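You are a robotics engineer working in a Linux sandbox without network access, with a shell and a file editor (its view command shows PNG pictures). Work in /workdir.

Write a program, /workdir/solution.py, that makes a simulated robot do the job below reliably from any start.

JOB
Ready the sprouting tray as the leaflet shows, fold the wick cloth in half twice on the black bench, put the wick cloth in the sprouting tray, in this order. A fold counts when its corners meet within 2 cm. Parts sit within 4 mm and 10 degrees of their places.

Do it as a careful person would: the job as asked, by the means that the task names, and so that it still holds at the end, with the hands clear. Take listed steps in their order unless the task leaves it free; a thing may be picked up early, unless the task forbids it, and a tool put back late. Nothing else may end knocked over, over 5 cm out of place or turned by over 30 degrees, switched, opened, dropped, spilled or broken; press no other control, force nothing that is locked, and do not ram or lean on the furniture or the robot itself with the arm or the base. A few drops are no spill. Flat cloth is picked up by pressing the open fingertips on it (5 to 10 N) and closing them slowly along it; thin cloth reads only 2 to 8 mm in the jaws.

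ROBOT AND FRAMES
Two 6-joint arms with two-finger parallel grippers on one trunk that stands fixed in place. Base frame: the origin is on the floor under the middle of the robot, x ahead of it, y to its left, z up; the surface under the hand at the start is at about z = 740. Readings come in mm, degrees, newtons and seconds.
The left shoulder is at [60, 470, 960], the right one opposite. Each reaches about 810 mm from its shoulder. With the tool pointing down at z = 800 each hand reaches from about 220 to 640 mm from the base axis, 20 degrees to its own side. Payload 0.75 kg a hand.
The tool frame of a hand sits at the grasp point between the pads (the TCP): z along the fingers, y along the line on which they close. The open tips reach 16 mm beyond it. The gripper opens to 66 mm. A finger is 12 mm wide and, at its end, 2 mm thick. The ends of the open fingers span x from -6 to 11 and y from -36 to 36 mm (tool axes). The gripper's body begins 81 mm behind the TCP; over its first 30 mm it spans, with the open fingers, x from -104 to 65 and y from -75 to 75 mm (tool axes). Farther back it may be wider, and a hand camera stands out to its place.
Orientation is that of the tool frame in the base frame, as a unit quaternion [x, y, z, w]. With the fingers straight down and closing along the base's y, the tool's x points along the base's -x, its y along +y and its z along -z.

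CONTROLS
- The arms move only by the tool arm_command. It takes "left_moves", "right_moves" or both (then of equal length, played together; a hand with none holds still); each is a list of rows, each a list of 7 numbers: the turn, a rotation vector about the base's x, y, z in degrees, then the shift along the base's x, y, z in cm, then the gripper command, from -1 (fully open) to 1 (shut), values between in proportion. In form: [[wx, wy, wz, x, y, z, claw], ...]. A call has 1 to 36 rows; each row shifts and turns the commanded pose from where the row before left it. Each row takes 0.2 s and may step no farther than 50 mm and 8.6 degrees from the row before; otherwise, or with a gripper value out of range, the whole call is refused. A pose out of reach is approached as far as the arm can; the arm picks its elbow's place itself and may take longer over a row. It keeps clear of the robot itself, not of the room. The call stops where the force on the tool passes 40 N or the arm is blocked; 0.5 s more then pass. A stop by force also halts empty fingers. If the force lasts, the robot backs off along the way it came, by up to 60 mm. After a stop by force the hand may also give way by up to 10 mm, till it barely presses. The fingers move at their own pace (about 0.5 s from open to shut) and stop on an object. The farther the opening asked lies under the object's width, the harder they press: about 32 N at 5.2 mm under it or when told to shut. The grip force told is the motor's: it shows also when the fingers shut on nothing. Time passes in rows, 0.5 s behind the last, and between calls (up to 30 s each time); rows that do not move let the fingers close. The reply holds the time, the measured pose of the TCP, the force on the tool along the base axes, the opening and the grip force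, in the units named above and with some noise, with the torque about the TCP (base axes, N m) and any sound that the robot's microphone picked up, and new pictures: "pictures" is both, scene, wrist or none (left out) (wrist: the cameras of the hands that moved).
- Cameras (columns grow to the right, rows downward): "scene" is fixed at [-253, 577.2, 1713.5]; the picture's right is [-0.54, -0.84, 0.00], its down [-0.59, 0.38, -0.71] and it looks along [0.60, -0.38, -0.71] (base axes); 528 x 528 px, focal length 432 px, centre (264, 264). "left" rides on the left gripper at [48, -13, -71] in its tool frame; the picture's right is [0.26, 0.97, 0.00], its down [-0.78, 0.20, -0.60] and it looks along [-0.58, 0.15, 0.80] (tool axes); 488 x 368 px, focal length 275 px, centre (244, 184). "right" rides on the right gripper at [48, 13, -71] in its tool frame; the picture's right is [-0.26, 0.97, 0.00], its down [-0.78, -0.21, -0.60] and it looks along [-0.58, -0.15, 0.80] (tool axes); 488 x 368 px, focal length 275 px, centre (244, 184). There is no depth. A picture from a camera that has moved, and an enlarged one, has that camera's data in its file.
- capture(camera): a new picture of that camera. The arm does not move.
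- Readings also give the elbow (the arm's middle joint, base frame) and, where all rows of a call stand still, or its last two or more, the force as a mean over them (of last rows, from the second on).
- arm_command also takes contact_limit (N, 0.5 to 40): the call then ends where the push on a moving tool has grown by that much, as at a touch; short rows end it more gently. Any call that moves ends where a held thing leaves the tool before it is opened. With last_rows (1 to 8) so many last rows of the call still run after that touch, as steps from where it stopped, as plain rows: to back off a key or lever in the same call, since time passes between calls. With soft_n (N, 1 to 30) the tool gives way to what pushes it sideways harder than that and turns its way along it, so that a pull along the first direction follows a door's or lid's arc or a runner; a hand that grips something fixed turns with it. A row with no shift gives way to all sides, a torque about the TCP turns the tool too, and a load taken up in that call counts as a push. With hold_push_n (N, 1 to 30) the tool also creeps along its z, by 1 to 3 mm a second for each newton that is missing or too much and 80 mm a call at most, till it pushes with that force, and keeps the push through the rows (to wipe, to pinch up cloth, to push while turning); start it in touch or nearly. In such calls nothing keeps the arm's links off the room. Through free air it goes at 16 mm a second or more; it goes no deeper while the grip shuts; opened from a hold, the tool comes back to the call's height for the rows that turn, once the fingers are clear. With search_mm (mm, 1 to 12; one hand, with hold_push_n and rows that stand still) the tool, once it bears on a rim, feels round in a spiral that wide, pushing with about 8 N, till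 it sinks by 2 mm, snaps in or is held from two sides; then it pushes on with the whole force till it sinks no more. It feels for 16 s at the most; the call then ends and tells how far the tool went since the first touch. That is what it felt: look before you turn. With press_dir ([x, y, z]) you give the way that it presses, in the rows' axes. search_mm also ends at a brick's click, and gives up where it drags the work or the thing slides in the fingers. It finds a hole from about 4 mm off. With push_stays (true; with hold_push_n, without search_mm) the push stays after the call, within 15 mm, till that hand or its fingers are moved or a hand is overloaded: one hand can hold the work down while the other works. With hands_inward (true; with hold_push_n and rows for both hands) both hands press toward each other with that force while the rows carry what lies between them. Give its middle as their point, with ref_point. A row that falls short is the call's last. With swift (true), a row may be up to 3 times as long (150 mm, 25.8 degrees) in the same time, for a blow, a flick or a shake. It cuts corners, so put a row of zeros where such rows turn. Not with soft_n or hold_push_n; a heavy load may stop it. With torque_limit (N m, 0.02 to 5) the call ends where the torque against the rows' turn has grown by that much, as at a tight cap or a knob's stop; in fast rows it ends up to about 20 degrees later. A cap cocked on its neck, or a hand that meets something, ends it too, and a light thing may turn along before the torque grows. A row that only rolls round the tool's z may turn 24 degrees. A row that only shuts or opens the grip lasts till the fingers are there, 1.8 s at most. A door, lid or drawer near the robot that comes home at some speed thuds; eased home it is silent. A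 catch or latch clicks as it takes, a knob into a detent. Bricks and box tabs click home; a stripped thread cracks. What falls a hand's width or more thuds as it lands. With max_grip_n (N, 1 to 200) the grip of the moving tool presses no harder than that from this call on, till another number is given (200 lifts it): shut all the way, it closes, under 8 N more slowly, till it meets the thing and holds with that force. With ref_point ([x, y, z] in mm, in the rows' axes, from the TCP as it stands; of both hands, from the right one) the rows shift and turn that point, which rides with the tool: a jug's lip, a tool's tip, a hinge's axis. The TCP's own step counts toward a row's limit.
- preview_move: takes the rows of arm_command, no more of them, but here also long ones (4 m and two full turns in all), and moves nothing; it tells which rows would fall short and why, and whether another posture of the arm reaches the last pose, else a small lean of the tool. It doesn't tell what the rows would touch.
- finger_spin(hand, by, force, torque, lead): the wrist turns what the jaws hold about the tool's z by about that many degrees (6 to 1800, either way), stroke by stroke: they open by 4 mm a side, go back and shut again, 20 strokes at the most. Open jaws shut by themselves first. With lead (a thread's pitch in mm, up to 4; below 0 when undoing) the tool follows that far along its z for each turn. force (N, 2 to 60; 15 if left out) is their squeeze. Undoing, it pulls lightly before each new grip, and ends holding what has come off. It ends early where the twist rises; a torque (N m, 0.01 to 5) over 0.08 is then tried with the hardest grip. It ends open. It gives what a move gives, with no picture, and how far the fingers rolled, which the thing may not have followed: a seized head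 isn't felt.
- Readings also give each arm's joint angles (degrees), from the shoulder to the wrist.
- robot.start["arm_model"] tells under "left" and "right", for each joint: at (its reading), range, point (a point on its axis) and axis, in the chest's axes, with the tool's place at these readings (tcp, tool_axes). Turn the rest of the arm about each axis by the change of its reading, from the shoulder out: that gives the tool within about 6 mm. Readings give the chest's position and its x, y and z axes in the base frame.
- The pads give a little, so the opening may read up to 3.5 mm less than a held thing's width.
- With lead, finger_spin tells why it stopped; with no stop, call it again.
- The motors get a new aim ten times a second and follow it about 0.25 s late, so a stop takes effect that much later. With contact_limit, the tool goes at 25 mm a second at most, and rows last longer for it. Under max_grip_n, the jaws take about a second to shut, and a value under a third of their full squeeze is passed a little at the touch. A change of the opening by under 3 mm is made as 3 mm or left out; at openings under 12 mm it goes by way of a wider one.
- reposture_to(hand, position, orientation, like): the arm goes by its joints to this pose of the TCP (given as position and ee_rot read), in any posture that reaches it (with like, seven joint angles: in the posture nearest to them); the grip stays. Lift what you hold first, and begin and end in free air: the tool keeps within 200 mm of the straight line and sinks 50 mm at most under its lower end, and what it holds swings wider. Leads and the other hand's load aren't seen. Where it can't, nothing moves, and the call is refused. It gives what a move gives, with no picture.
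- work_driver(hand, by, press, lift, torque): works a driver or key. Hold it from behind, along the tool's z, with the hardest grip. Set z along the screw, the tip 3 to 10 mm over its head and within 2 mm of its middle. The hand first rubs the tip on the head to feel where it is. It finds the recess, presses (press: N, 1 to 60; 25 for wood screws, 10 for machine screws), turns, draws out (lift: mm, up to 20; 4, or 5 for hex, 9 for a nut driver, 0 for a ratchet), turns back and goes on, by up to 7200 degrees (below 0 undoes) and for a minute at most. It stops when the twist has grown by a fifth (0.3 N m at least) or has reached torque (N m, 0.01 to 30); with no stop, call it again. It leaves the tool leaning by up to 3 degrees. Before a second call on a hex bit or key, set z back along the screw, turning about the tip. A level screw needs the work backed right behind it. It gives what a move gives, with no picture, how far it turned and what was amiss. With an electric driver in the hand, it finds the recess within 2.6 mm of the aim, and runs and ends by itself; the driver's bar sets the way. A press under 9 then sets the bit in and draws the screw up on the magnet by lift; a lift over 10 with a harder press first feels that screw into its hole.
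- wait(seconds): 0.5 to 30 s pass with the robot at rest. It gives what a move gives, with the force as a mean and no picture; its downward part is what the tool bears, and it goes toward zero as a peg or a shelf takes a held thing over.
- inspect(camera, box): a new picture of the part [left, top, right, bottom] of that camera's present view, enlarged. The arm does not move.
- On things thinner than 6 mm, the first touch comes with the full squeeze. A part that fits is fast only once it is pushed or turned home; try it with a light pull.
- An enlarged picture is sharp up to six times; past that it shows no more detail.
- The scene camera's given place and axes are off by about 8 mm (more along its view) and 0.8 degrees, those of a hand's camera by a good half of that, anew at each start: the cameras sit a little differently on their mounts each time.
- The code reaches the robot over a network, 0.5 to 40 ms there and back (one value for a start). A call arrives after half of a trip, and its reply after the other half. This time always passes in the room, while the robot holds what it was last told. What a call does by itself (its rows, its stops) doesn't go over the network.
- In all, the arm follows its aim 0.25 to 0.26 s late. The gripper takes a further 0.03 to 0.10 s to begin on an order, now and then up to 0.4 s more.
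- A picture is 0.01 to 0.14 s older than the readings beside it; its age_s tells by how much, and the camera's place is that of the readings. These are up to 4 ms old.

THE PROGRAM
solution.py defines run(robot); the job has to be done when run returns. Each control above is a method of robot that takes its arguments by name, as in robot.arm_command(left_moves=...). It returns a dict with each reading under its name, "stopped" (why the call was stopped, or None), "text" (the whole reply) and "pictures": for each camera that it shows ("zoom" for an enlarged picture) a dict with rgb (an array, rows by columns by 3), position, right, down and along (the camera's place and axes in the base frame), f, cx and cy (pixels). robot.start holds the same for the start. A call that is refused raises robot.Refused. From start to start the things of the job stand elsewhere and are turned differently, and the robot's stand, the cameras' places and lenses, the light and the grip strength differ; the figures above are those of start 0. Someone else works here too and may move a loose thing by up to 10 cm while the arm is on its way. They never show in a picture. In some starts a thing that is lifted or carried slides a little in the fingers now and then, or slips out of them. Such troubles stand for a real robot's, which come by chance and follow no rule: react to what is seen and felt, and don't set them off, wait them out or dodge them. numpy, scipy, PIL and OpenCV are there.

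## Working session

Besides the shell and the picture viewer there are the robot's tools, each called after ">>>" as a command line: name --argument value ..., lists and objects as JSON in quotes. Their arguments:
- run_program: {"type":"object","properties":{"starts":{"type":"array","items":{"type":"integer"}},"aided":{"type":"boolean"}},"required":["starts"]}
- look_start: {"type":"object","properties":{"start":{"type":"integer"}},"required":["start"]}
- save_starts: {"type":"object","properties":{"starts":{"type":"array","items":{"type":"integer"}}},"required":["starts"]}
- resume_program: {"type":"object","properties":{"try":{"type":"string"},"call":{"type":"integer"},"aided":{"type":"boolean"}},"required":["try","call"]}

Start 0 reads:
time_s: 0.0
left_position: [371.8, 655.4, 1038.1]
left_ee_rot: [-0.001, 1.0, -0.007, -0.011]
left_ft_force: [0.6, 0.6, 0.1]
left_wrist_torque: [-0.06, 0.0, 0.05]
left_width: 66.1
left_gripper_force: 0.1
left_joint angles: [-30.7, 1.8, 0.0, 92.1, 0.0, 87.7, -30.7]
left_elbow: [119.0, 504.9, 1258.1]
right_position: [406.2, -329.9, 972.5]
right_ee_rot: [-0.002, 1.0, -0.003, -0.009]
right_ft_force: [0.1, -0.2, -0.1]
right_wrist_torque: [0.02, -0.04, 0.03]
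right_width: 66.1
right_gripper_force: 0.1
right_joint angles: [22.0, 5.5, 0.0, 100.0, 0.1, 75.5, 21.8]
right_elbow: [142.0, -437.0, 1253.0]
chest position: [0.0, 0.1, 959.9]
chest axes: [[1.0, 0.0, 0.0], [0.0, 1.0, 0.0], [0.0, 0.0, 1.0]]
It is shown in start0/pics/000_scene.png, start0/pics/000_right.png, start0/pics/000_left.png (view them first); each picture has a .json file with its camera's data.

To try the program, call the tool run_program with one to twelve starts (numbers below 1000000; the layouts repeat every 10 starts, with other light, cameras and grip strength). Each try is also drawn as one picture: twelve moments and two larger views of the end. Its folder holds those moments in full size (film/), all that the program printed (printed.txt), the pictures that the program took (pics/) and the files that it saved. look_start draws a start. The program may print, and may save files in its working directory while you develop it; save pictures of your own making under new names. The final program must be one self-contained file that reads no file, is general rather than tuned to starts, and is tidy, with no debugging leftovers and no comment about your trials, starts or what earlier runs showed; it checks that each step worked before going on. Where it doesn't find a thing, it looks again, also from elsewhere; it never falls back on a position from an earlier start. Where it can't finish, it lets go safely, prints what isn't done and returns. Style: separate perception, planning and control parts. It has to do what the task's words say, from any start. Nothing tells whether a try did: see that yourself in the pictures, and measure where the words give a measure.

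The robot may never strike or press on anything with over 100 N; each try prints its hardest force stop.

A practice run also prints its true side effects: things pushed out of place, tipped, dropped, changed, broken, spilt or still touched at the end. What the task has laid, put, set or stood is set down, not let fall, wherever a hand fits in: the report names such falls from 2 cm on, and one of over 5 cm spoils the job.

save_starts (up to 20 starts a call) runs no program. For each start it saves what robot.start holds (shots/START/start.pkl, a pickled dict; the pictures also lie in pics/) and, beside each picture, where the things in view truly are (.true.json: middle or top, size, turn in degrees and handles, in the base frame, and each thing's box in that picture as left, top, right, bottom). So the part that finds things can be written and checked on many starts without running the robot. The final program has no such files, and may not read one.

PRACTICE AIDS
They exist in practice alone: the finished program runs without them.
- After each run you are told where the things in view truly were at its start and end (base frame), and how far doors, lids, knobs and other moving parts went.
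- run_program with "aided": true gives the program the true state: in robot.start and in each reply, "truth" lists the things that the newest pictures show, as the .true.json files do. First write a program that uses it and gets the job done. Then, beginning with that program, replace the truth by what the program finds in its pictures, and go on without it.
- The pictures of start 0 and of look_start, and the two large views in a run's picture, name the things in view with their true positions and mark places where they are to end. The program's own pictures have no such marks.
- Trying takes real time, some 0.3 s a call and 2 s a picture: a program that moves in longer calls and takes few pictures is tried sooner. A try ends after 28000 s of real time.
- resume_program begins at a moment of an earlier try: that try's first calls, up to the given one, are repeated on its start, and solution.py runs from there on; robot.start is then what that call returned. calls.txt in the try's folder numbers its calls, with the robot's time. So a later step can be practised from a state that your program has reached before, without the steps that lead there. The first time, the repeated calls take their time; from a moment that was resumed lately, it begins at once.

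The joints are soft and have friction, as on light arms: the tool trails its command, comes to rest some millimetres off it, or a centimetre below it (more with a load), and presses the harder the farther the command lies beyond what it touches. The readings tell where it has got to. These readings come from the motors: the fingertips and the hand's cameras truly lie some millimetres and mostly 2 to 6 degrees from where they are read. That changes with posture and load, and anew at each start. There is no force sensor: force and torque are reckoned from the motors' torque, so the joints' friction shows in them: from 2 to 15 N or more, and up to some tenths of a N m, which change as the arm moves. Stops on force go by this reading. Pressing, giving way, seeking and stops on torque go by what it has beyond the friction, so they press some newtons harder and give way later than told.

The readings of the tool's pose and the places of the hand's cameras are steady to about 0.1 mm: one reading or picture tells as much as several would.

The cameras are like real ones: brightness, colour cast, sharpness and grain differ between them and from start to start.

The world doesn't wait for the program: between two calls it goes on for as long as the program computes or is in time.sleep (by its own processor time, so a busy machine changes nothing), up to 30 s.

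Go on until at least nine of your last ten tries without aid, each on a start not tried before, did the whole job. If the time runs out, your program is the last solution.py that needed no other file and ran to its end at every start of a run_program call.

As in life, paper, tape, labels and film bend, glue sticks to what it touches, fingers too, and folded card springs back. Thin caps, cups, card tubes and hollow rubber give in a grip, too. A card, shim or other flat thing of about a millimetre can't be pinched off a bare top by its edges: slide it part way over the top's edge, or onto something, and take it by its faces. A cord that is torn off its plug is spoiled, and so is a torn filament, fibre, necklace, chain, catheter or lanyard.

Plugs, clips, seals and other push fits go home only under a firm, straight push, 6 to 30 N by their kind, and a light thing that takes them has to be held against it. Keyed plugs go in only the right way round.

```bash
cd /workdir; ls -laR . | head -50; for f in start0/pics/*.json; do echo $f; cat $f; echo; done; nproc; free -g; python3 -V; pip list 2>/dev/null
```

```text
.:
total 16
drwxr-xr-x  4 agent agent 4096 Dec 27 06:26 .
drwxr-xr-x 22 root  root  4096 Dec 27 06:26 ..
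drwxr-xr-x  2 agent agent 4096 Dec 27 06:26 pics
drwxr-xr-x  3 agent agent 4096 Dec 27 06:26 start0

./pics:
total 8
drwxr-xr-x 2 agent agent 4096 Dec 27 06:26 .
drwxr-xr-x 4 agent agent 4096 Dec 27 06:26 ..

./start0:
total 12
drwxr-xr-x 3 agent agent 4096 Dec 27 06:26 .
drwxr-xr-x 4 agent agent 4096 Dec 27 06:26 ..
drwxr-xr-x 2 agent agent 4096 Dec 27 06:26 pics

./start0/pics:
total 884
drwxr-xr-x 2 agent agent   4096 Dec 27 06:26 .
drwxr-xr-x 3 agent agent   4096 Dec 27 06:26 ..
-rw-r--r-- 1 agent agent    196 Jan  1  1970 000_left.json
-rw-r--r-- 1 agent agent 225027 Jan  1  1970 000_left.png
-rw-r--r-- 1 agent agent    199 Jan  1  1970 000_right.json
-rw-r--r-- 1 agent agent 285312 Jan  1  1970 000_right.png
-rw-r--r-- 1 agent agent    198 Jan  1  1970 000_scene.json
-rw-r--r-- 1 agent agent 371721 Jan  1  1970 000_scene.png
start0/pics/000_left.json
{"position": [324.3, 643.9, 1110.9], "right": [-0.2575, 0.9662, -0.0058], "down": [0.789, 0.2137, 0.5761], "along": [0.5579, 0.1437, -0.8174], "f": 274.8, "cx": 244.0, "cy": 184.0, "age_s": 0.124}
start0/pics/000_right.json
{"position": [359.3, -317.1, 1044.3], "right": [0.2529, 0.9674, -0.0087], "down": [0.7866, -0.2004, 0.5841], "along": [0.5633, -0.1546, -0.8117], "f": 274.8, "cx": 244.0, "cy": 184.0, "age_s": 0.128}
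start0/pics/000_scene.json
{"position": [-253.0, 577.2, 1713.5], "right": [-0.5382, -0.8428, 0.0], "down": [-0.5948, 0.3798, -0.7085], "along": [0.5972, -0.3813, -0.7057], "f": 431.7, "cx": 264.0, "cy": 264.0, "age_s": 0.126}
2
               total        used        free      shared  buff/cache   available
Mem:               3           0           3           0           0           3
Swap:              0           0           0
Python 3.13.15
```

View /workdir/start0/pics/000_scene.png

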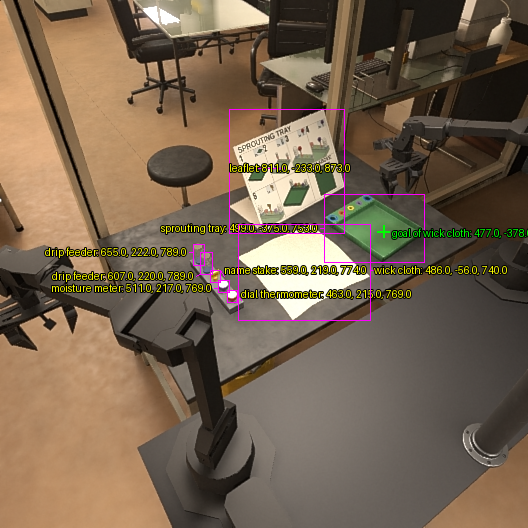

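View /workdir/start0/pics/000_right.png

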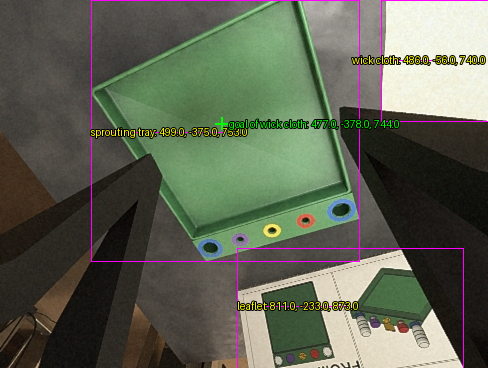

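View /workdir/start0/pics/000_left.png

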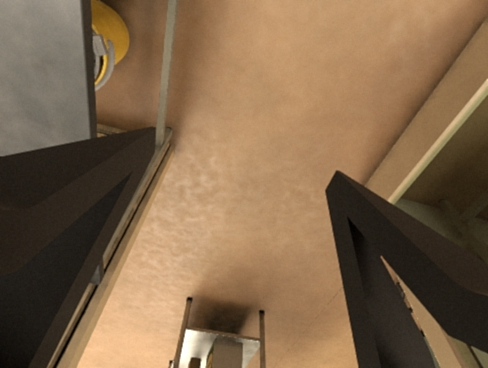

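>>> save_starts --starts '[0,1,2,3,4,5,6,7,8,9,10,11,12,13,14,15,16,17,18,19]'

```text
shots/0: start.pkl, pics/000_scene.true.json, pics/000_right.true.json, pics/000_left.true.json
shots/1: start.pkl, pics/000_scene.true.json, pics/000_right.true.json, pics/000_left.true.json
shots/2: start.pkl, pics/000_scene.true.json, pics/000_right.true.json, pics/000_left.true.json
shots/3: start.pkl, pics/000_scene.true.json, pics/000_right.true.json, pics/000_left.true.json
shots/4: start.pkl, pics/000_scene.true.json, pics/000_right.true.json, pics/000_left.true.json
shots/5: start.pkl, pics/000_scene.true.json, pics/000_right.true.json, pics/000_left.true.json
shots/6: start.pkl, pics/000_scene.true.json, pics/000_right.true.json, pics/000_left.true.json
shots/7: start.pkl, pics/000_scene.true.json, pics/000_right.true.json, pics/000_left.true.json
shots/8: start.pkl, pics/000_scene.true.json, pics/000_right.true.json, pics/000_left.true.json
shots/9: start.pkl, pics/000_scene.true.json, pics/000_right.true.json, pics/000_left.true.json
shots/10: start.pkl, pics/000_scene.true.json, pics/000_right.true.json, pics/000_left.true.json
shots/11: start.pkl, pics/000_scene.true.json, pics/000_right.true.json, pics/000_left.true.json
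shots/12: start.pkl, pics/000_scene.true.json, pics/000_right.true.json, pics/000_left.true.json
shots/13: start.pkl, pics/000_scene.true.json, pics/000_right.true.json, pics/000_left.true.json
shots/14: start.pkl, pics/000_scene.true.json, pics/000_right.true.json, pics/000_left.true.json
shots/15: start.pkl, pics/000_scene.true.json, pics/000_right.true.json, pics/000_left.true.json
shots/16: start.pkl, pics/000_scene.true.json, pics/000_right.true.json, pics/000_left.true.json
shots/17: start.pkl, pics/000_scene.true.json, pics/000_right.true.json, pics/000_left.true.json
shots/18: start.pkl, pics/000_scene.true.json, pics/000_right.true.json, pics/000_left.true.json
shots/19: start.pkl, pics/000_scene.true.json, pics/000_right.true.json, pics/000_left.true.json
```

```bash
cd /workdir; ls -R shots/0; cat shots/0/pics/000_scene.true.json; echo; python3 -c "
import pickle
d=pickle.load(open('shots/0/start.pkl','rb'))
for k,v in d.items():
    if k=='pictures':
        for c,p in v.items(): print(c,{a:(b if a!='rgb' else b.shape) for a,b in p.items()})
    else: print(k,repr(v))
"; python3 -c "
import numpy, scipy, PIL, cv2
print(numpy.__version__, scipy.__version__, PIL.__version__, cv2.__version__)"; python3 -c "import matplotlib"; python3 -c "import mujoco"; python3 -c "import sklearn"
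```

```text
shots/0:
pics
start.pkl

shots/0/pics:
000_left.json
000_left.png
000_left.true.json
000_right.json
000_right.png
000_right.true.json
000_scene.json
000_scene.png
000_scene.true.json
{"time_s": 0.0, "things": [{"name": "sprouting tray", "centre": [499.0, -375.0, 753.0], "size": [220.0, 263.0, 26.0], "yaw": -83.0, "tilt": 0, "foot_top_z": [740.0, 766.0], "box": [324, 194, 424, 262]}, {"name": "drip feeder", "centre": [655.0, 222.0, 789.0], "size": [32.0, 32.0, 86.0], "yaw": -88.0, "tilt": 0, "foot_top_z": [746.0, 832.0], "box": [193, 244, 204, 265]}, {"name": "dial thermometer", "centre": [463.0, 215.0, 769.0], "size": [30.0, 30.0, 46.0], "yaw": -88.0, "tilt": 0, "foot_top_z": [746.0, 792.0], "box": [227, 290, 237, 302]}, {"name": "name stake", "centre": [559.0, 219.0, 774.0], "size": [30.0, 14.0, 56.0], "yaw": -88.0, "tilt": 0, "foot_top_z": [746.0, 802.0], "box": [210, 270, 220, 282]}, {"name": "moisture meter", "centre": [511.0, 217.0, 769.0], "size": [30.0, 30.0, 46.0], "yaw": -88.0, "tilt": 0, "foot_top_z": [746.0, 792.0], "box": [218, 280, 229, 292]}, {"name": "drip feeder", "centre": [607.0, 220.0, 789.0], "size": [32.0, 32.0, 86.0], "yaw": -88.0, "tilt": 0, "foot_top_z": [746.0, 832.0], "box": [200, 252, 212, 274]}, {"name": "wick cloth", "centre": [486.0, -56.0, 740.0], "corners": [[325.0, 97.0, 741.0], [333.0, -206.0, 741.0], [637.0, -203.0, 741.0], [629.0, 99.0, 741.0]], "top_z": 742.0, "own_corners": [[325.0, 97.0, 741.0], [333.0, -206.0, 741.0], [637.0, -203.0, 741.0], [629.0, 99.0, 741.0]], "lies_open": 1.0, "box": [238, 224, 370, 320]}, {"name": "black bench", "top": [615.0, -95.0, 740.0], "size": [1090.0, 680.0], "yaw": -90.0}, {"name": "sprouting tray", "top": [477.0, -378.0, 744.0], "size": [210.0, 210.0], "yaw": -83.0}, {"name": "leaflet",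 "centre": [811.0, -233.0, 873.0], "size": [420.0, 193.0, 265.0], "yaw": -82.0, "tilt": 0, "foot_top_z": [740.0, 1005.0], "box": [229, 109, 344, 233]}]}
stopped None
text 'time_s: 0.0\nleft_position: [371.8, 655.4, 1038.1]\nleft_ee_rot: [-0.001, 1.0, -0.007, -0.011]\nleft_ft_force: [0.6, 0.6, 0.1]\nleft_wrist_torque: [-0.06, 0.0, 0.05]\nleft_width: 66.1\nleft_gripper_force: 0.1\nleft_joint angles: [-30.7, 1.8, 0.0, 92.1, 0.0, 87.7, -30.7]\nleft_elbow: [119.0, 504.9, 1258.1]\nright_position: [406.2, -329.9, 972.5]\nright_ee_rot: [-0.002, 1.0, -0.003, -0.009]\nright_ft_force: [0.1, -0.2, -0.1]\nright_wrist_torque: [0.02, -0.04, 0.03]\nright_width: 66.1\nright_gripper_force: 0.1\nright_joint angles: [22.0, 5.5, 0.0, 100.0, 0.1, 75.5, 21.8]\nright_elbow: [142.0, -437.0, 1253.0]\nchest position: [0.0, 0.1, 959.9]\nchest axes: [[1.0, 0.0, 0.0], [0.0, 1.0, 0.0], [0.0, 0.0, 1.0]]'
time_s 0.0
left_position [371.8, 655.4, 1038.1]
left_ee_rot [-0.001, 1.0, -0.007, -0.011]
left_ft_force [0.6, 0.6, 0.1]
left_wrist_torque [-0.06, 0.0, 0.05]
left_width 66.1
left_gripper_force 0.1
left_joint angles [-30.7, 1.8, 0.0, 92.1, 0.0, 87.7, -30.7]
left_elbow [119.0, 504.9, 1258.1]
right_position [406.2, -329.9, 972.5]
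right_ee_rot [-0.002, 1.0, -0.003, -0.009]
right_ft_force [0.1, -0.2, -0.1]
right_wrist_torque [0.02, -0.04, 0.03]
right_width 66.1
right_gripper_force 0.1
right_joint angles [22.0, 5.5, 0.0, 100.0, 0.1, 75.5, 21.8]
right_elbow [142.0, -437.0, 1253.0]
chest position [0.0, 0.1, 959.9]
chest axes [[1.0, 0.0, 0.0], [0.0, 1.0, 0.0], [0.0, 0.0, 1.0]]
scene {'position': array([-253. ,  577.2, 1713.5]), 'right': array([-0.5382, -0.8428,  0.    ]), 'down': array([-0.5948,  0.3798, -0.7085]), 'along': array([ 0.5972, -0.3813, -0.7057]), 'f': 431.7, 'cx': 264.0, 'cy': 264.0, 'age_s': 0.126, 'rgb': (528, 528, 3)}
right {'position': array([ 359.3, -317.1, 1044.3]), 'right': array([ 0.2529,  0.9674, -0.0087]), 'down': array([ 0.7866, -0.2004,  0.5841]), 'along': array([ 0.5633, -0.1546, -0.8117]), 'f': 274.8, 'cx': 244.0, 'cy': 184.0, 'age_s': 0.128, 'rgb': (368, 488, 3)}
left {'position': array([ 324.3,  643.9, 1110.9]), 'right': array([-0.2575,  0.9662, -0.0058]), 'down': array([0.789 , 0.2137, 0.5761]), 'along': array([ 0.5579,  0.1437, -0.8174]), 'f': 274.8, 'cx': 244.0, 'cy': 184.0, 'age_s': 0.124, 'rgb': (368, 488, 3)}
arm_model {'left': {'at': [-30.72, 1.79, 0.0, 92.08, -0.05, 87.71, -30.68], 'range': [[-175.0, 175.0], [-104.0, 70.0], [0.0, 0.0], [2.0, 178.0], [-175.0, 175.0], [-105.0, 126.0], [-175.0, 175.0]], 'point': [[60.0, 470.0, -48.1], [60.0, 470.0, 0.0], [60.0, 470.0, 0.0], [119.2, 505.2, 298.0], [290.7, 607.1, 284.5], [376.5, 658.1, 277.8], [374.0, 656.7, 173.1]], 'axis': [[0.0, 0.0, -1.0], [-0.5109, 0.8596, 0.0], [0.0, 0.0, 0.0], [-0.5109, 0.8596, 0.0], [-0.8577, -0.5097, 0.0674], [-0.5109, 0.8597, 0.0008], [0.0241, 0.0134, 0.9996]], 'slides': [False, False, False, False, False, False, False], 'tcp': [371.8, 655.4, 78.1], 'tool_axes': [[-0.9997, -0.0014, 0.0233], [-0.0017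, 0.9999, -0.0133], [-0.0233, -0.0134, -0.9996]]}, 'right': {'at': [22.02, 5.54, 0.0, 100.05, 0.07, 75.51, 21.77], 'range': [[-175.0, 175.0], [-104.0, 70.0], [0.0, 0.0], [2.0, 178.0], [-175.0, 175.0], [-105.0, 126.0], [-175.0, 175.0]], 'point': [[60.0, -470.0, -48.0], [60.0, -470.0, 0.0], [60.0, -470.0, 0.0], [141.8, -436.9, 292.8], [320.4, -364.7, 239.1], [409.7, -328.6, 212.2], [407.8, -329.2, 107.5]], 'axis': [[0.0, 0.0, 1.0], [-0.3749, 0.9271, 0.0], [0.0, 0.0, 0.0], [-0.3749, 0.9271, 0.0], [0.893, 0.3611, -0.2688], [-0.3745, 0.9272, 0.0013], [-0.0183, -0.006, -0.9998]], 'slides': [False, False, False, False, False, False, False], 'tcp': [406.1, -329.8, 12.5], 'tool_axes': [[-0.9998, -0.0031, 0.0175], [-0.0032, 1.0, -0.006], [-0.0175, -0.006, -0.9998]]}}
2.3.5 1.16.1 12.3.0 4.12.0Traceback (most recent call last):
  File "<string>", line 1, in <module>
    import matplotlib
ModuleNotFoundError: No module named 'matplotlib'
Traceback (most recent call last):
  File "<string>", line 1, in <module>
    import sklearn
ModuleNotFoundError: No module named 'sklearn'
```

```bash
cd /workdir; mkdir -p dev view; python3 -c "
import pickle, numpy as np, cv2
ims=[]
for s in range(10):
    d=pickle.load(open(f'shots/{s}/start.pkl','rb'))
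    im=d['pictures']['scene']['rgb'].copy()
    cv2.putText(im,str(s),(5,25),0,1,(255,255,0),2)
    ims.append(im)
ims+= [ims[0]*0]*2
for k in range(2):
    r=[np.hstack(ims[k*6+i*3:k*6+i*3+3]) for i in range(2)]
    cv2.imwrite(f'view/scenes{k}.png',np.vstack(r)[:,:,::-1])
"
```

```text
(no output)
```

View /workdir/view/scenes0.png

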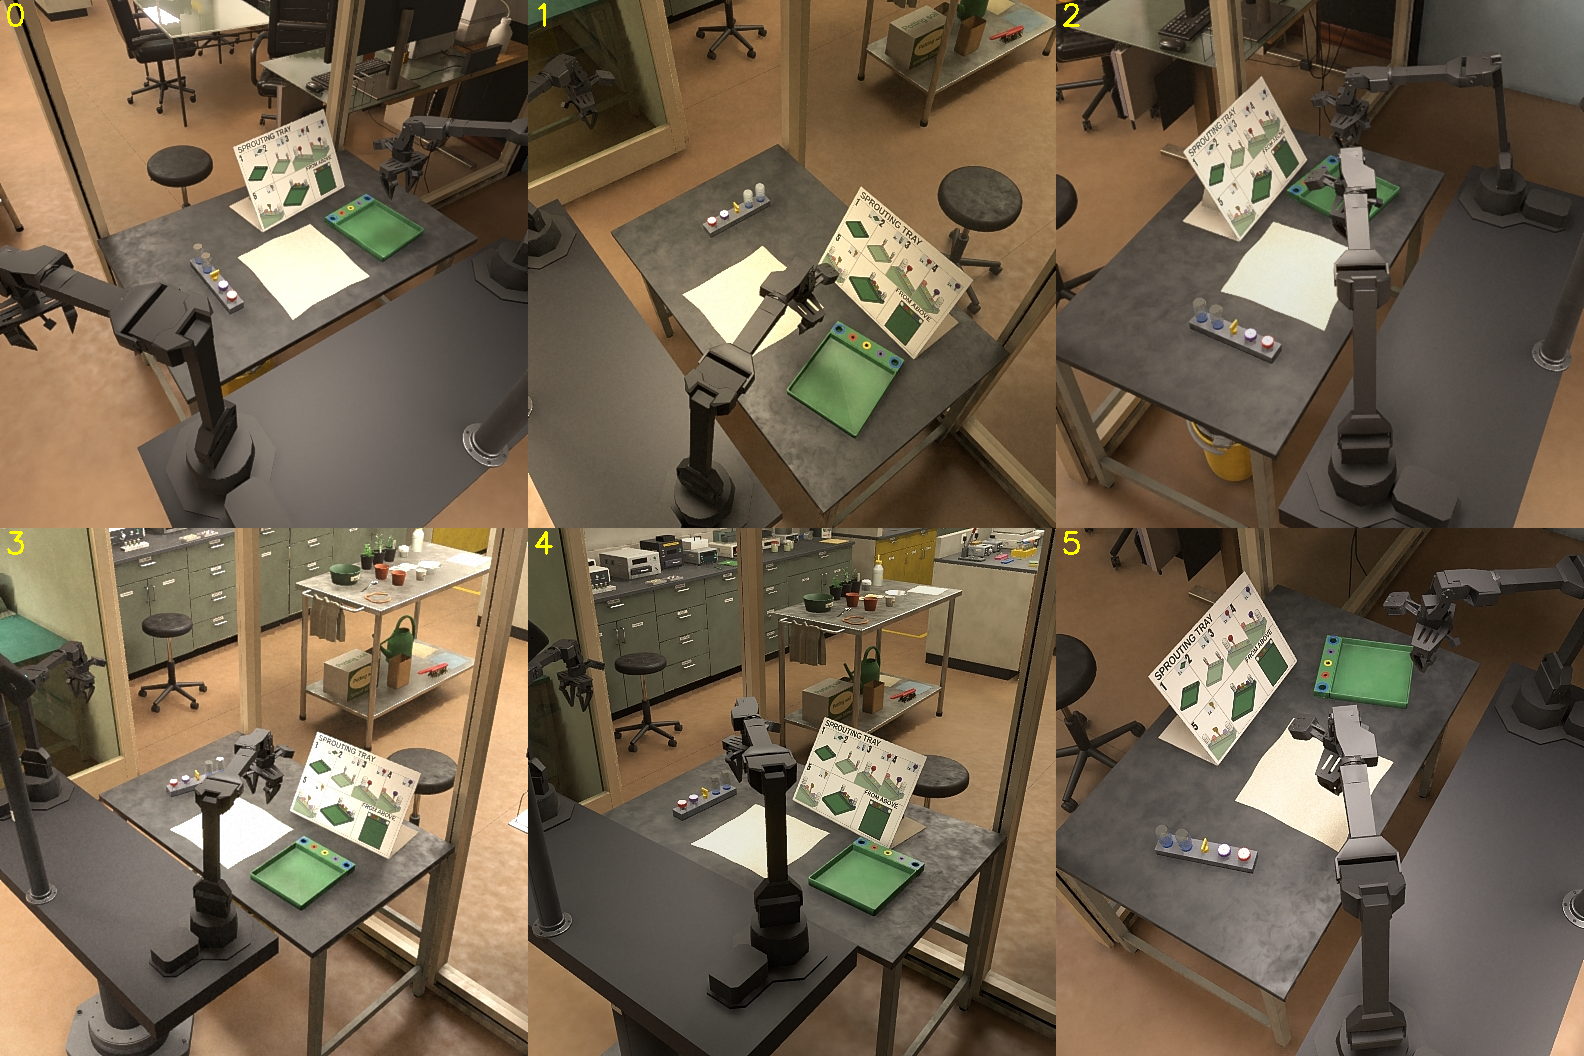

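View /workdir/view/scenes1.png

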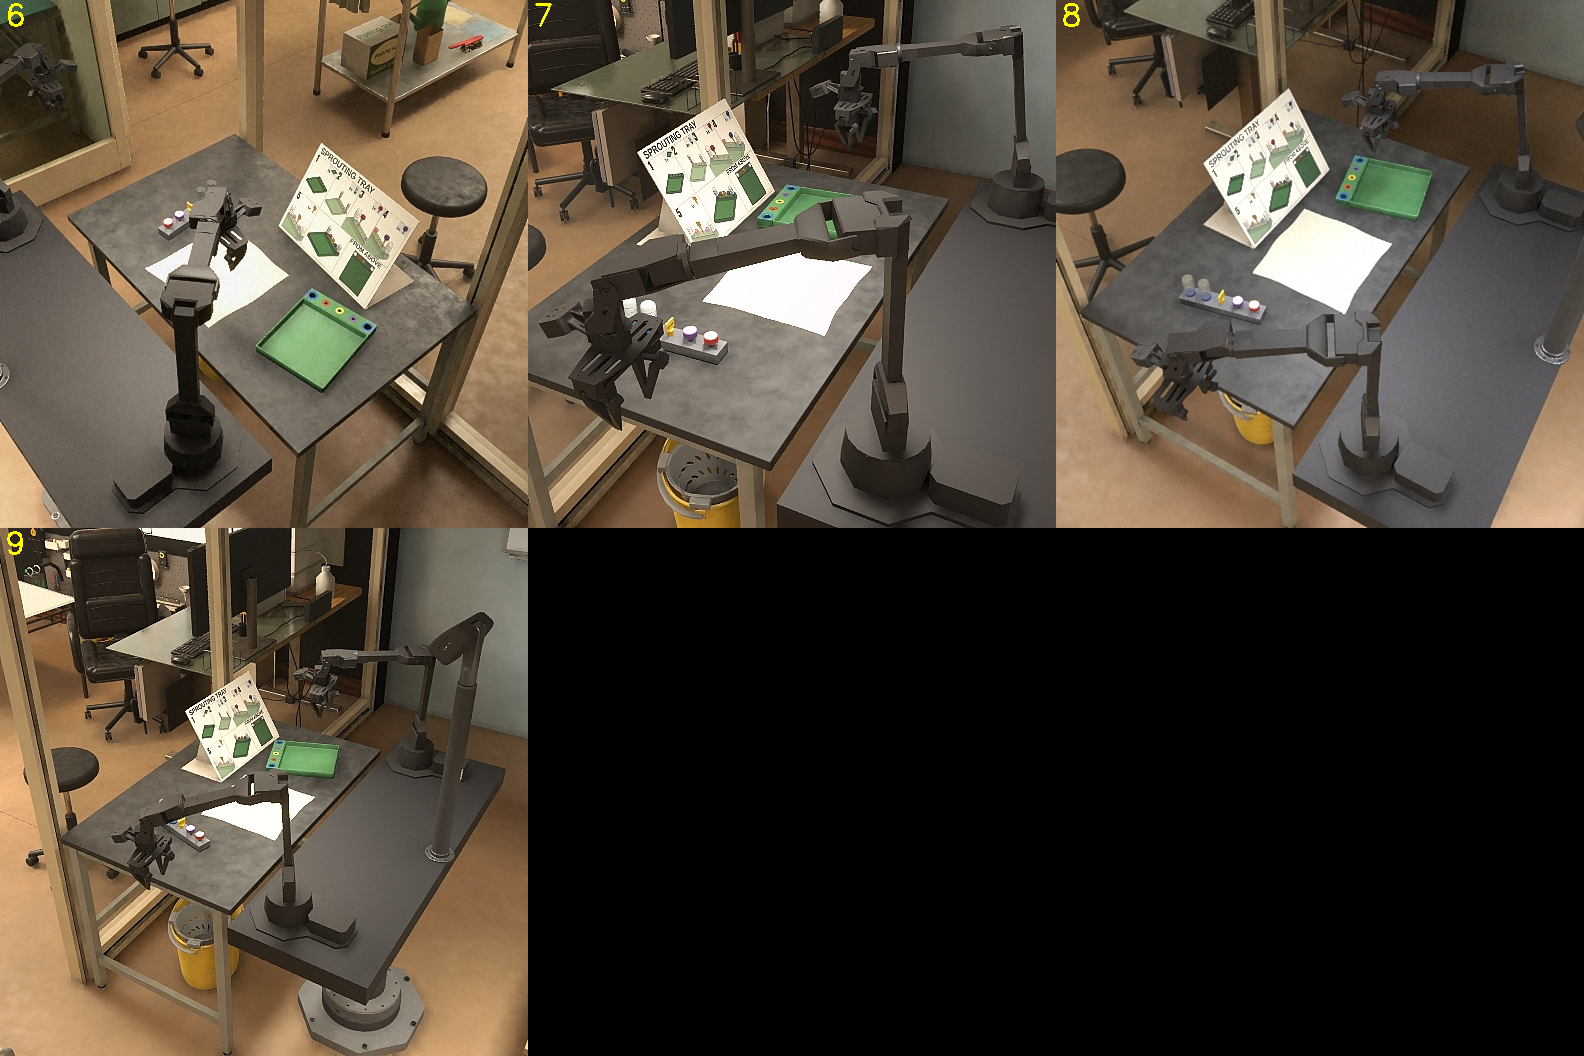

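```bash
cd /workdir; python3 -c "
import json,pickle
for s in range(20):
    d=json.load(open(f'shots/{s}/pics/000_scene.true.json'))
    st=pickle.load(open(f'shots/{s}/start.pkl','rb'))
    print('---',s, st['left_position'], st['right_position'], st['scene']['position'], st['scene']['f'], st['left']['f'], st['arm_model']['left']['point'][1])
    if s>=12: continue
    for t in d['things']:
        print('  ',t['name'],t.get('centre',t.get('top')),t.get('size'),t.get('yaw'),t.get('corners',''))
"
```

```text
Traceback (most recent call last):
  File "<string>", line 6, in <module>
    print('---',s, st['left_position'], st['right_position'], st['scene']['position'], st['scene']['f'], st['left']['f'], st['arm_model']['left']['point'][1])
                                                              ~~^^^^^^^^^
KeyError: 'scene'
```

```bash
cd /workdir; python3 -c "
import json,pickle
for s in range(20):
    d=json.load(open(f'shots/{s}/pics/000_scene.true.json'))
    st=pickle.load(open(f'shots/{s}/start.pkl','rb'))
    P=st['pictures']
    print('---',s, st['left_position'], st['right_position'], P['scene']['position'], P['scene']['f'], P['left']['f'], P['left']['rgb'].shape, st['arm_model']['left']['point'][1], st['chest position'])
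    if s>=12: continue
    for t in d['things']:
        print('  ',t['name'],t.get('centre',t.get('top')),t.get('size'),t.get('yaw'),t.get('corners',''))
"
```

```text
--- 0 [371.8, 655.4, 1038.1] [406.2, -329.9, 972.5] [-253.   577.2 1713.5] 431.7 274.8 (368, 488, 3) [60.0, 470.0, 0.0] [0.0, 0.1, 959.9]
   sprouting tray [499.0, -375.0, 753.0] [220.0, 263.0, 26.0] -83.0 
   drip feeder [655.0, 222.0, 789.0] [32.0, 32.0, 86.0] -88.0 
   dial thermometer [463.0, 215.0, 769.0] [30.0, 30.0, 46.0] -88.0 
   name stake [559.0, 219.0, 774.0] [30.0, 14.0, 56.0] -88.0 
   moisture meter [511.0, 217.0, 769.0] [30.0, 30.0, 46.0] -88.0 
   drip feeder [607.0, 220.0, 789.0] [32.0, 32.0, 86.0] -88.0 
   wick cloth [486.0, -56.0, 740.0] None None [[325.0, 97.0, 741.0], [333.0, -206.0, 741.0], [637.0, -203.0, 741.0], [629.0, 99.0, 741.0]]
   black bench [615.0, -95.0, 740.0] [1090.0, 680.0] -90.0 
   sprouting tray [477.0, -378.0, 744.0] [210.0, 210.0] -83.0 
   leaflet [811.0, -233.0, 873.0] [420.0, 193.0, 265.0] -82.0 
--- 1 [370.9, 656.2, 1026.8] [439.7, -298.4, 1011.4] [  22.1 -827.4 2183.7] 558.3 274.8 (368, 488, 3) [60.0, 470.0, 0.0] [-0.1, 0.0, 960.2]
   sprouting tray [538.0, -418.0, 753.0] [220.0, 263.0, 26.0] -73.0 
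   drip feeder [732.0, 249.0, 789.0] [32.0, 32.0, 86.0] -91.0 
   dial thermometer [540.0, 253.0, 769.0] [30.0, 30.0, 46.0] -91.0 
   name stake [636.0, 251.0, 774.0] [30.0, 14.0, 56.0] -91.0 
   moisture meter [588.0, 252.0, 769.0] [30.0, 30.0, 46.0] -91.0 
   drip feeder [684.0, 250.0, 789.0] [32.0, 32.0, 86.0] -91.0 
   wick cloth [486.0, -56.0, 740.0] None None [[325.0, 97.0, 741.0], [333.0, -206.0, 741.0], [637.0, -203.0, 741.0], [629.0, 99.0, 741.0]]
   sprouting tray [517.0, -424.0, 744.0] [210.0, 210.0] -73.0 
   leaflet [821.0, -281.0, 873.0] [420.0, 193.0, 265.0] -89.0 
--- 2 [288.1, 21.7, 1044.3] [465.5, -345.0, 982.1] [-183.6 1161.9 2180.6] 725.3 274.8 (368, 488, 3) [60.0, 470.0, 0.0] [0.1, 0.1, 960.0]
   sprouting tray [506.0, -405.0, 753.0] [220.0, 263.0, 26.0] -101.0 
   drip feeder [607.0, 220.0, 789.0] [32.0, 32.0, 86.0] -91.0 
   dial thermometer [415.0, 224.0, 769.0] [30.0, 30.0, 46.0] -91.0 
   name stake [511.0, 222.0, 774.0] [30.0, 14.0, 56.0] -91.0 
   moisture meter [463.0, 223.0, 769.0] [30.0, 30.0, 46.0] -91.0 
   drip feeder [559.0, 221.0, 789.0] [32.0, 32.0, 86.0] -91.0 
   wick cloth [486.0, -56.0, 740.0] None None [[325.0, 97.0, 741.0], [333.0, -206.0, 741.0], [637.0, -203.0, 741.0], [629.0, 99.0, 741.0]]
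   black bench [615.0, -95.0, 740.0] [1090.0, 680.0] -90.0 
   sprouting tray [485.0, -401.0, 744.0] [210.0, 210.0] -101.0 
   leaflet [778.0, -296.0, 873.0] [420.0, 193.0, 265.0] -90.0 
   socket block [511.0, 222.0, 753.0] [48.0, 240.0, 26.0] -91.0 
--- 3 [370.0, 658.1, 1038.5] [404.5, -297.2, 1046.8] [ -806.6 -1609.9  2279.5] 725.3 274.8 (368, 488, 3) [60.0, 470.0, 0.0] [-0.0, 0.0, 959.9]
   sprouting tray [488.0, -394.0, 753.0] [220.0, 263.0, 26.0] -87.0 
   drip feeder [664.0, 218.0, 789.0] [32.0, 32.0, 86.0] -105.0 
   dial thermometer [479.0, 269.0, 769.0] [30.0, 30.0, 46.0] -105.0 
   name stake [571.0, 244.0, 774.0] [30.0, 14.0, 56.0] -105.0 
   moisture meter [525.0, 256.0, 769.0] [30.0, 30.0, 46.0] -105.0 
   drip feeder [618.0, 231.0, 789.0] [32.0, 32.0, 86.0] -105.0 
   wick cloth [486.0, -56.0, 740.0] None None [[325.0, 97.0, 741.0], [333.0, -206.0, 741.0], [637.0, -203.0, 741.0], [629.0, 99.0, 741.0]]
   black bench [615.0, -95.0, 740.0] [1090.0, 680.0] -90.0 
   sprouting tray [466.0, -395.0, 744.0] [210.0, 210.0] -87.0 
--- 4 [376.4, 647.7, 1047.9] [302.7, -183.0, 1068.6] [ -781.8 -1173.   1861.5] 649.8 274.8 (368, 488, 3) [60.0, 470.0, 0.0] [-0.1, 0.0, 960.1]
   sprouting tray [512.0, -419.0, 753.0] [220.0, 263.0, 26.0] -91.0 
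   drip feeder [620.0, 221.0, 789.0] [32.0, 32.0, 86.0] -95.0 
   dial thermometer [429.0, 238.0, 769.0] [30.0, 30.0, 46.0] -95.0 
   name stake [524.0, 230.0, 774.0] [30.0, 14.0, 56.0] -95.0 
   moisture meter [477.0, 234.0, 769.0] [30.0, 30.0, 46.0] -95.0 
   drip feeder [572.0, 225.0, 789.0] [32.0, 32.0, 86.0] -95.0 
   wick cloth [486.0, -56.0, 740.0] None None [[325.0, 97.0, 741.0], [333.0, -206.0, 741.0], [637.0, -203.0, 741.0], [629.0, 99.0, 741.0]]
   black bench [615.0, -95.0, 740.0] [1090.0, 680.0] -90.0 
   sprouting tray [491.0, -419.0, 744.0] [210.0, 210.0] -91.0 
--- 5 [344.2, 76.1, 1027.6] [316.2, -274.0, 1080.6] [  39.   704.6 2112.2] 632.9 274.8 (368, 488, 3) [60.0, 470.0, 0.0] [-0.1, 0.0, 959.8]
   sprouting tray [540.0, -443.0, 753.0] [220.0, 263.0, 26.0] -70.0 
   drip feeder [694.0, 289.0, 789.0] [32.0, 32.0, 86.0] -73.0 
   dial thermometer [510.0, 231.0, 769.0] [30.0, 30.0, 46.0] -73.0 
   name stake [602.0, 260.0, 774.0] [30.0, 14.0, 56.0] -73.0 
   moisture meter [556.0, 246.0, 769.0] [30.0, 30.0, 46.0] -73.0 
   drip feeder [648.0, 274.0, 789.0] [32.0, 32.0, 86.0] -73.0 
   wick cloth [486.0, -56.0, 740.0] None None [[325.0, 97.0, 741.0], [333.0, -205.0, 741.0], [637.0, -203.0, 741.0], [629.0, 100.0, 741.0]]
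   black bench [615.0, -95.0, 740.0] [1090.0, 680.0] -90.0 
   sprouting tray [519.0, -450.0, 744.0] [210.0, 210.0] -70.0 
   socket block [602.0, 260.0, 753.0] [48.0, 240.0, 26.0] -73.0 
--- 6 [362.8, 668.9, 1016.0] [362.5, -206.4, 1034.5] [ -337.1 -1153.7  2246.8] 684.9 274.8 (368, 488, 3) [60.0, 470.0, 0.0] [-0.2, -0.0, 960.1]
   sprouting tray [531.0, -383.0, 753.0] [220.0, 263.0, 26.0] -79.0 
   drip feeder [660.0, 251.0, 789.0] [32.0, 32.0, 86.0] -82.0 
   dial thermometer [470.0, 225.0, 769.0] [30.0, 30.0, 46.0] -82.0 
   name stake [565.0, 238.0, 774.0] [30.0, 14.0, 56.0] -82.0 
   moisture meter [518.0, 232.0, 769.0] [30.0, 30.0, 46.0] -82.0 
   drip feeder [613.0, 244.0, 789.0] [32.0, 32.0, 86.0] -82.0 
   wick cloth [486.0, -6.0, 740.0] None None [[325.0, 147.0, 741.0], [333.0, -156.0, 741.0], [637.0, -153.0, 741.0], [629.0, 149.0, 741.0]]
   black bench [615.0, -45.0, 740.0] [1090.0, 680.0] -90.0 
   sprouting tray [510.0, -387.0, 744.0] [210.0, 210.0] -79.0 
--- 7 [366.9, 661.7, 1001.9] [451.1, -350.2, 997.6] [-161.8 1235.6 1689. ] 725.3 274.8 (368, 488, 3) [60.0, 470.0, 0.0] [0.0, -0.0, 959.9]
   sprouting tray [566.0, -389.0, 753.0] [220.0, 263.0, 26.0] -85.0 
   drip feeder [697.0, 267.0, 789.0] [32.0, 32.0, 86.0] -87.0 
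   dial thermometer [506.0, 256.0, 769.0] [30.0, 30.0, 46.0] -87.0 
   name stake [602.0, 262.0, 774.0] [30.0, 14.0, 56.0] -87.0 
   moisture meter [554.0, 259.0, 769.0] [30.0, 30.0, 46.0] -87.0 
   drip feeder [650.0, 264.0, 789.0] [32.0, 32.0, 86.0] -87.0 
   wick cloth [486.0, -56.0, 740.0] None None [[325.0, 97.0, 741.0], [333.0, -206.0, 741.0], [637.0, -203.0, 741.0], [629.0, 99.0, 741.0]]
   sprouting tray [544.0, -391.0, 744.0] [210.0, 210.0] -85.0 
   leaflet [829.0, -257.0, 873.0] [420.0, 193.0, 265.0] -89.0 
--- 8 [374.0, 652.2, 1040.9] [459.3, -332.0, 991.4] [-244.9 1190.5 2330.9] 725.3 274.8 (368, 488, 3) [60.0, 470.0, 0.0] [0.1, 0.0, 959.9]
   sprouting tray [460.0, -405.0, 753.0] [220.0, 263.0, 26.0] -78.0 
   drip feeder [722.0, 267.0, 789.0] [32.0, 32.0, 86.0] -78.0 
   dial thermometer [534.0, 227.0, 769.0] [30.0, 30.0, 46.0] -78.0 
   name stake [628.0, 247.0, 774.0] [30.0, 14.0, 56.0] -78.0 
   moisture meter [581.0, 237.0, 769.0] [30.0, 30.0, 46.0] -78.0 
   drip feeder [675.0, 257.0, 789.0] [32.0, 32.0, 86.0] -78.0 
   wick cloth [486.0, -56.0, 740.0] None None [[325.0, 97.0, 741.0], [333.0, -206.0, 741.0], [637.0, -203.0, 741.0], [629.0, 99.0, 741.0]]
   black bench [615.0, -95.0, 740.0] [1090.0, 680.0] -90.0 
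   sprouting tray [439.0, -410.0, 744.0] [210.0, 210.0] -78.0 
   leaflet [765.0, -194.0, 873.0] [420.0, 193.0, 265.0] -92.0 
--- 9 [370.1, 654.7, 966.8] [351.2, -284.6, 1061.1] [-665.3 1767.7 2235.9] 725.3 274.8 (368, 488, 3) [60.0, 470.0, 0.0] [0.1, 0.1, 959.9]
   sprouting tray [493.0, -405.0, 753.0] [220.0, 263.0, 26.0] -69.0 
   dial thermometer [522.0, 253.0, 769.0] [30.0, 30.0, 46.0] -105.0 
   name stake [615.0, 228.0, 774.0] [30.0, 14.0, 56.0] -105.0 
   moisture meter [569.0, 240.0, 769.0] [30.0, 30.0, 46.0] -105.0 
   wick cloth [486.0, -56.0, 740.0] None None [[325.0, 97.0, 741.0], [333.0, -206.0, 741.0], [637.0, -203.0, 741.0], [629.0, 99.0, 741.0]]
   sprouting tray [473.0, -413.0, 744.0] [210.0, 210.0] -69.0 
--- 10 [370.1, 654.6, 962.7] [374.8, -319.3, 1022.9] [-281.1  762.2 2073.8] 681.4 274.8 (368, 488, 3) [60.0, 470.0, 0.0] [0.1, 0.0, 960.1]
   sprouting tray [499.0, -375.0, 753.0] [220.0, 263.0, 26.0] -83.0 
   drip feeder [655.0, 222.0, 789.0] [32.0, 32.0, 86.0] -88.0 
   dial thermometer [463.0, 215.0, 769.0] [30.0, 30.0, 46.0] -88.0 
   name stake [559.0, 219.0, 774.0] [30.0, 14.0, 56.0] -88.0 
   moisture meter [511.0, 217.0, 769.0] [30.0, 30.0, 46.0] -88.0 
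   drip feeder [607.0, 220.0, 789.0] [32.0, 32.0, 86.0] -88.0 
   wick cloth [486.0, -56.0, 740.0] None None [[325.0, 97.0, 741.0], [333.0, -206.0, 741.0], [637.0, -203.0, 741.0], [629.0, 99.0, 741.0]]
   black bench [615.0, -95.0, 740.0] [1090.0, 680.0] -90.0 
   sprouting tray [477.0, -378.0, 744.0] [210.0, 210.0] -83.0 
--- 11 [371.0, 656.6, 1051.4] [373.8, -301.8, 978.5] [-153.2 -749.7 2151.7] 574.5 274.8 (368, 488, 3) [60.0, 470.0, 0.0] [-0.1, -0.0, 960.0]
   sprouting tray [538.0, -418.0, 753.0] [220.0, 263.0, 26.0] -73.0 
   drip feeder [731.0, 249.0, 789.0] [32.0, 32.0, 86.0] -91.0 
   dial thermometer [540.0, 253.0, 769.0] [30.0, 30.0, 46.0] -91.0 
   name stake [635.0, 251.0, 774.0] [30.0, 14.0, 56.0] -91.0 
   moisture meter [588.0, 252.0, 769.0] [30.0, 30.0, 46.0] -91.0 
   drip feeder [683.0, 250.0, 789.0] [32.0, 32.0, 86.0] -91.0 
   wick cloth [486.0, -56.0, 740.0] None None [[325.0, 97.0, 741.0], [333.0, -205.0, 741.0], [637.0, -203.0, 741.0], [629.0, 100.0, 741.0]]
   sprouting tray [518.0, -424.0, 744.0] [210.0, 210.0] -73.0 
--- 12 [375.3, 646.6, 970.1] [390.6, -354.3, 1024.2] [-599.4 1250.4 1996. ] 725.3 274.8 (368, 488, 3) [60.0, 470.0, 0.0] [0.1, -0.2, 960.1]
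--- 13 [370.2, 658.3, 1056.2] [463.4, -377.8, 979.0] [  57.2 -884.6 2157.1] 562.1 274.8 (368, 488, 3) [60.0, 470.0, 0.0] [-0.1, -0.1, 960.0]
--- 14 [288.1, 22.6, 1068.8] [338.4, -245.1, 990.7] [-489.3 -924.1 1685.4] 540.9 274.8 (368, 488, 3) [60.0, 470.0, 0.0] [0.0, 0.1, 960.0]
--- 15 [347.6, 59.8, 1032.0] [444.6, -341.2, 974.1] [  93.  -754.5 1779. ] 413.8 274.8 (368, 488, 3) [60.0, 470.0, 0.0] [0.1, 0.1, 959.8]
--- 16 [362.9, 669.1, 1030.2] [383.1, -265.6, 984.2] [ 162.7  708.9 1886.5] 725.3 274.8 (368, 488, 3) [60.0, 470.0, 0.0] [0.0, 0.1, 959.9]
--- 17 [368.1, 662.5, 1058.2] [356.4, -217.4, 998.7] [-722.7 1184.  1958.9] 725.3 274.8 (368, 488, 3) [60.0, 470.0, 0.0] [-0.0, -0.1, 960.2]
--- 18 [373.6, 651.8, 1033.7] [388.0, -230.6, 1043.9] [ -14.9  946.4 2090.9] 715.9 274.8 (368, 488, 3) [60.0, 470.0, 0.0] [-0.0, -0.1, 960.0]
--- 19 [350.8, 38.6, 1029.1] [405.6, -232.3, 1021.9] [ -20.2 -701.9 1754.4] 416.0 274.8 (368, 488, 3) [60.0, 470.0, 0.0] [-0.1, 0.0, 960.0]
```

```bash
cd /workdir; cat > solution.py <<'EOF'
import numpy as np, pickle
from PIL import Image
def run(robot):
    T=robot.start['truth']
    print(T)
    things = T['things'] if isinstance(T,dict) else T
    out={}
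    for i,t in enumerate(things):
        if t['name'] in ('leaflet',) and 'box' in t:
            pass
    r=robot.capture(camera='scene')
    T=r['truth']; things = T['things'] if isinstance(T,dict) else T
    print(r['text'])
    p=r['pictures']['scene']
    def proj(X):
        d=np.array(X)-p['position']
        return np.array([d@p['right'],d@p['down']])/(d@p['along'])*p['f']+[p['cx'],p['cy']]
    for t in things:
        if t['name'] in('leaflet','name stake','sprouting tray') and 'centre' in t:
            c=proj(t['centre']); d=np.linalg.norm(np.array(t['centre'])-p['position'])
            h=p['f']*(240 if t['name']=='leaflet' else 150)/d
            z=robot.inspect(camera='scene',box=[int(c[0]-h),int(c[1]-h),int(c[0]+h),int(c[1]+h)])
            print(z['text']); print({k:(v if k!='rgb' else v.shape) for k,v in z['pictures']['zoom'].items()})
EOF
```

```text
(no output)
```

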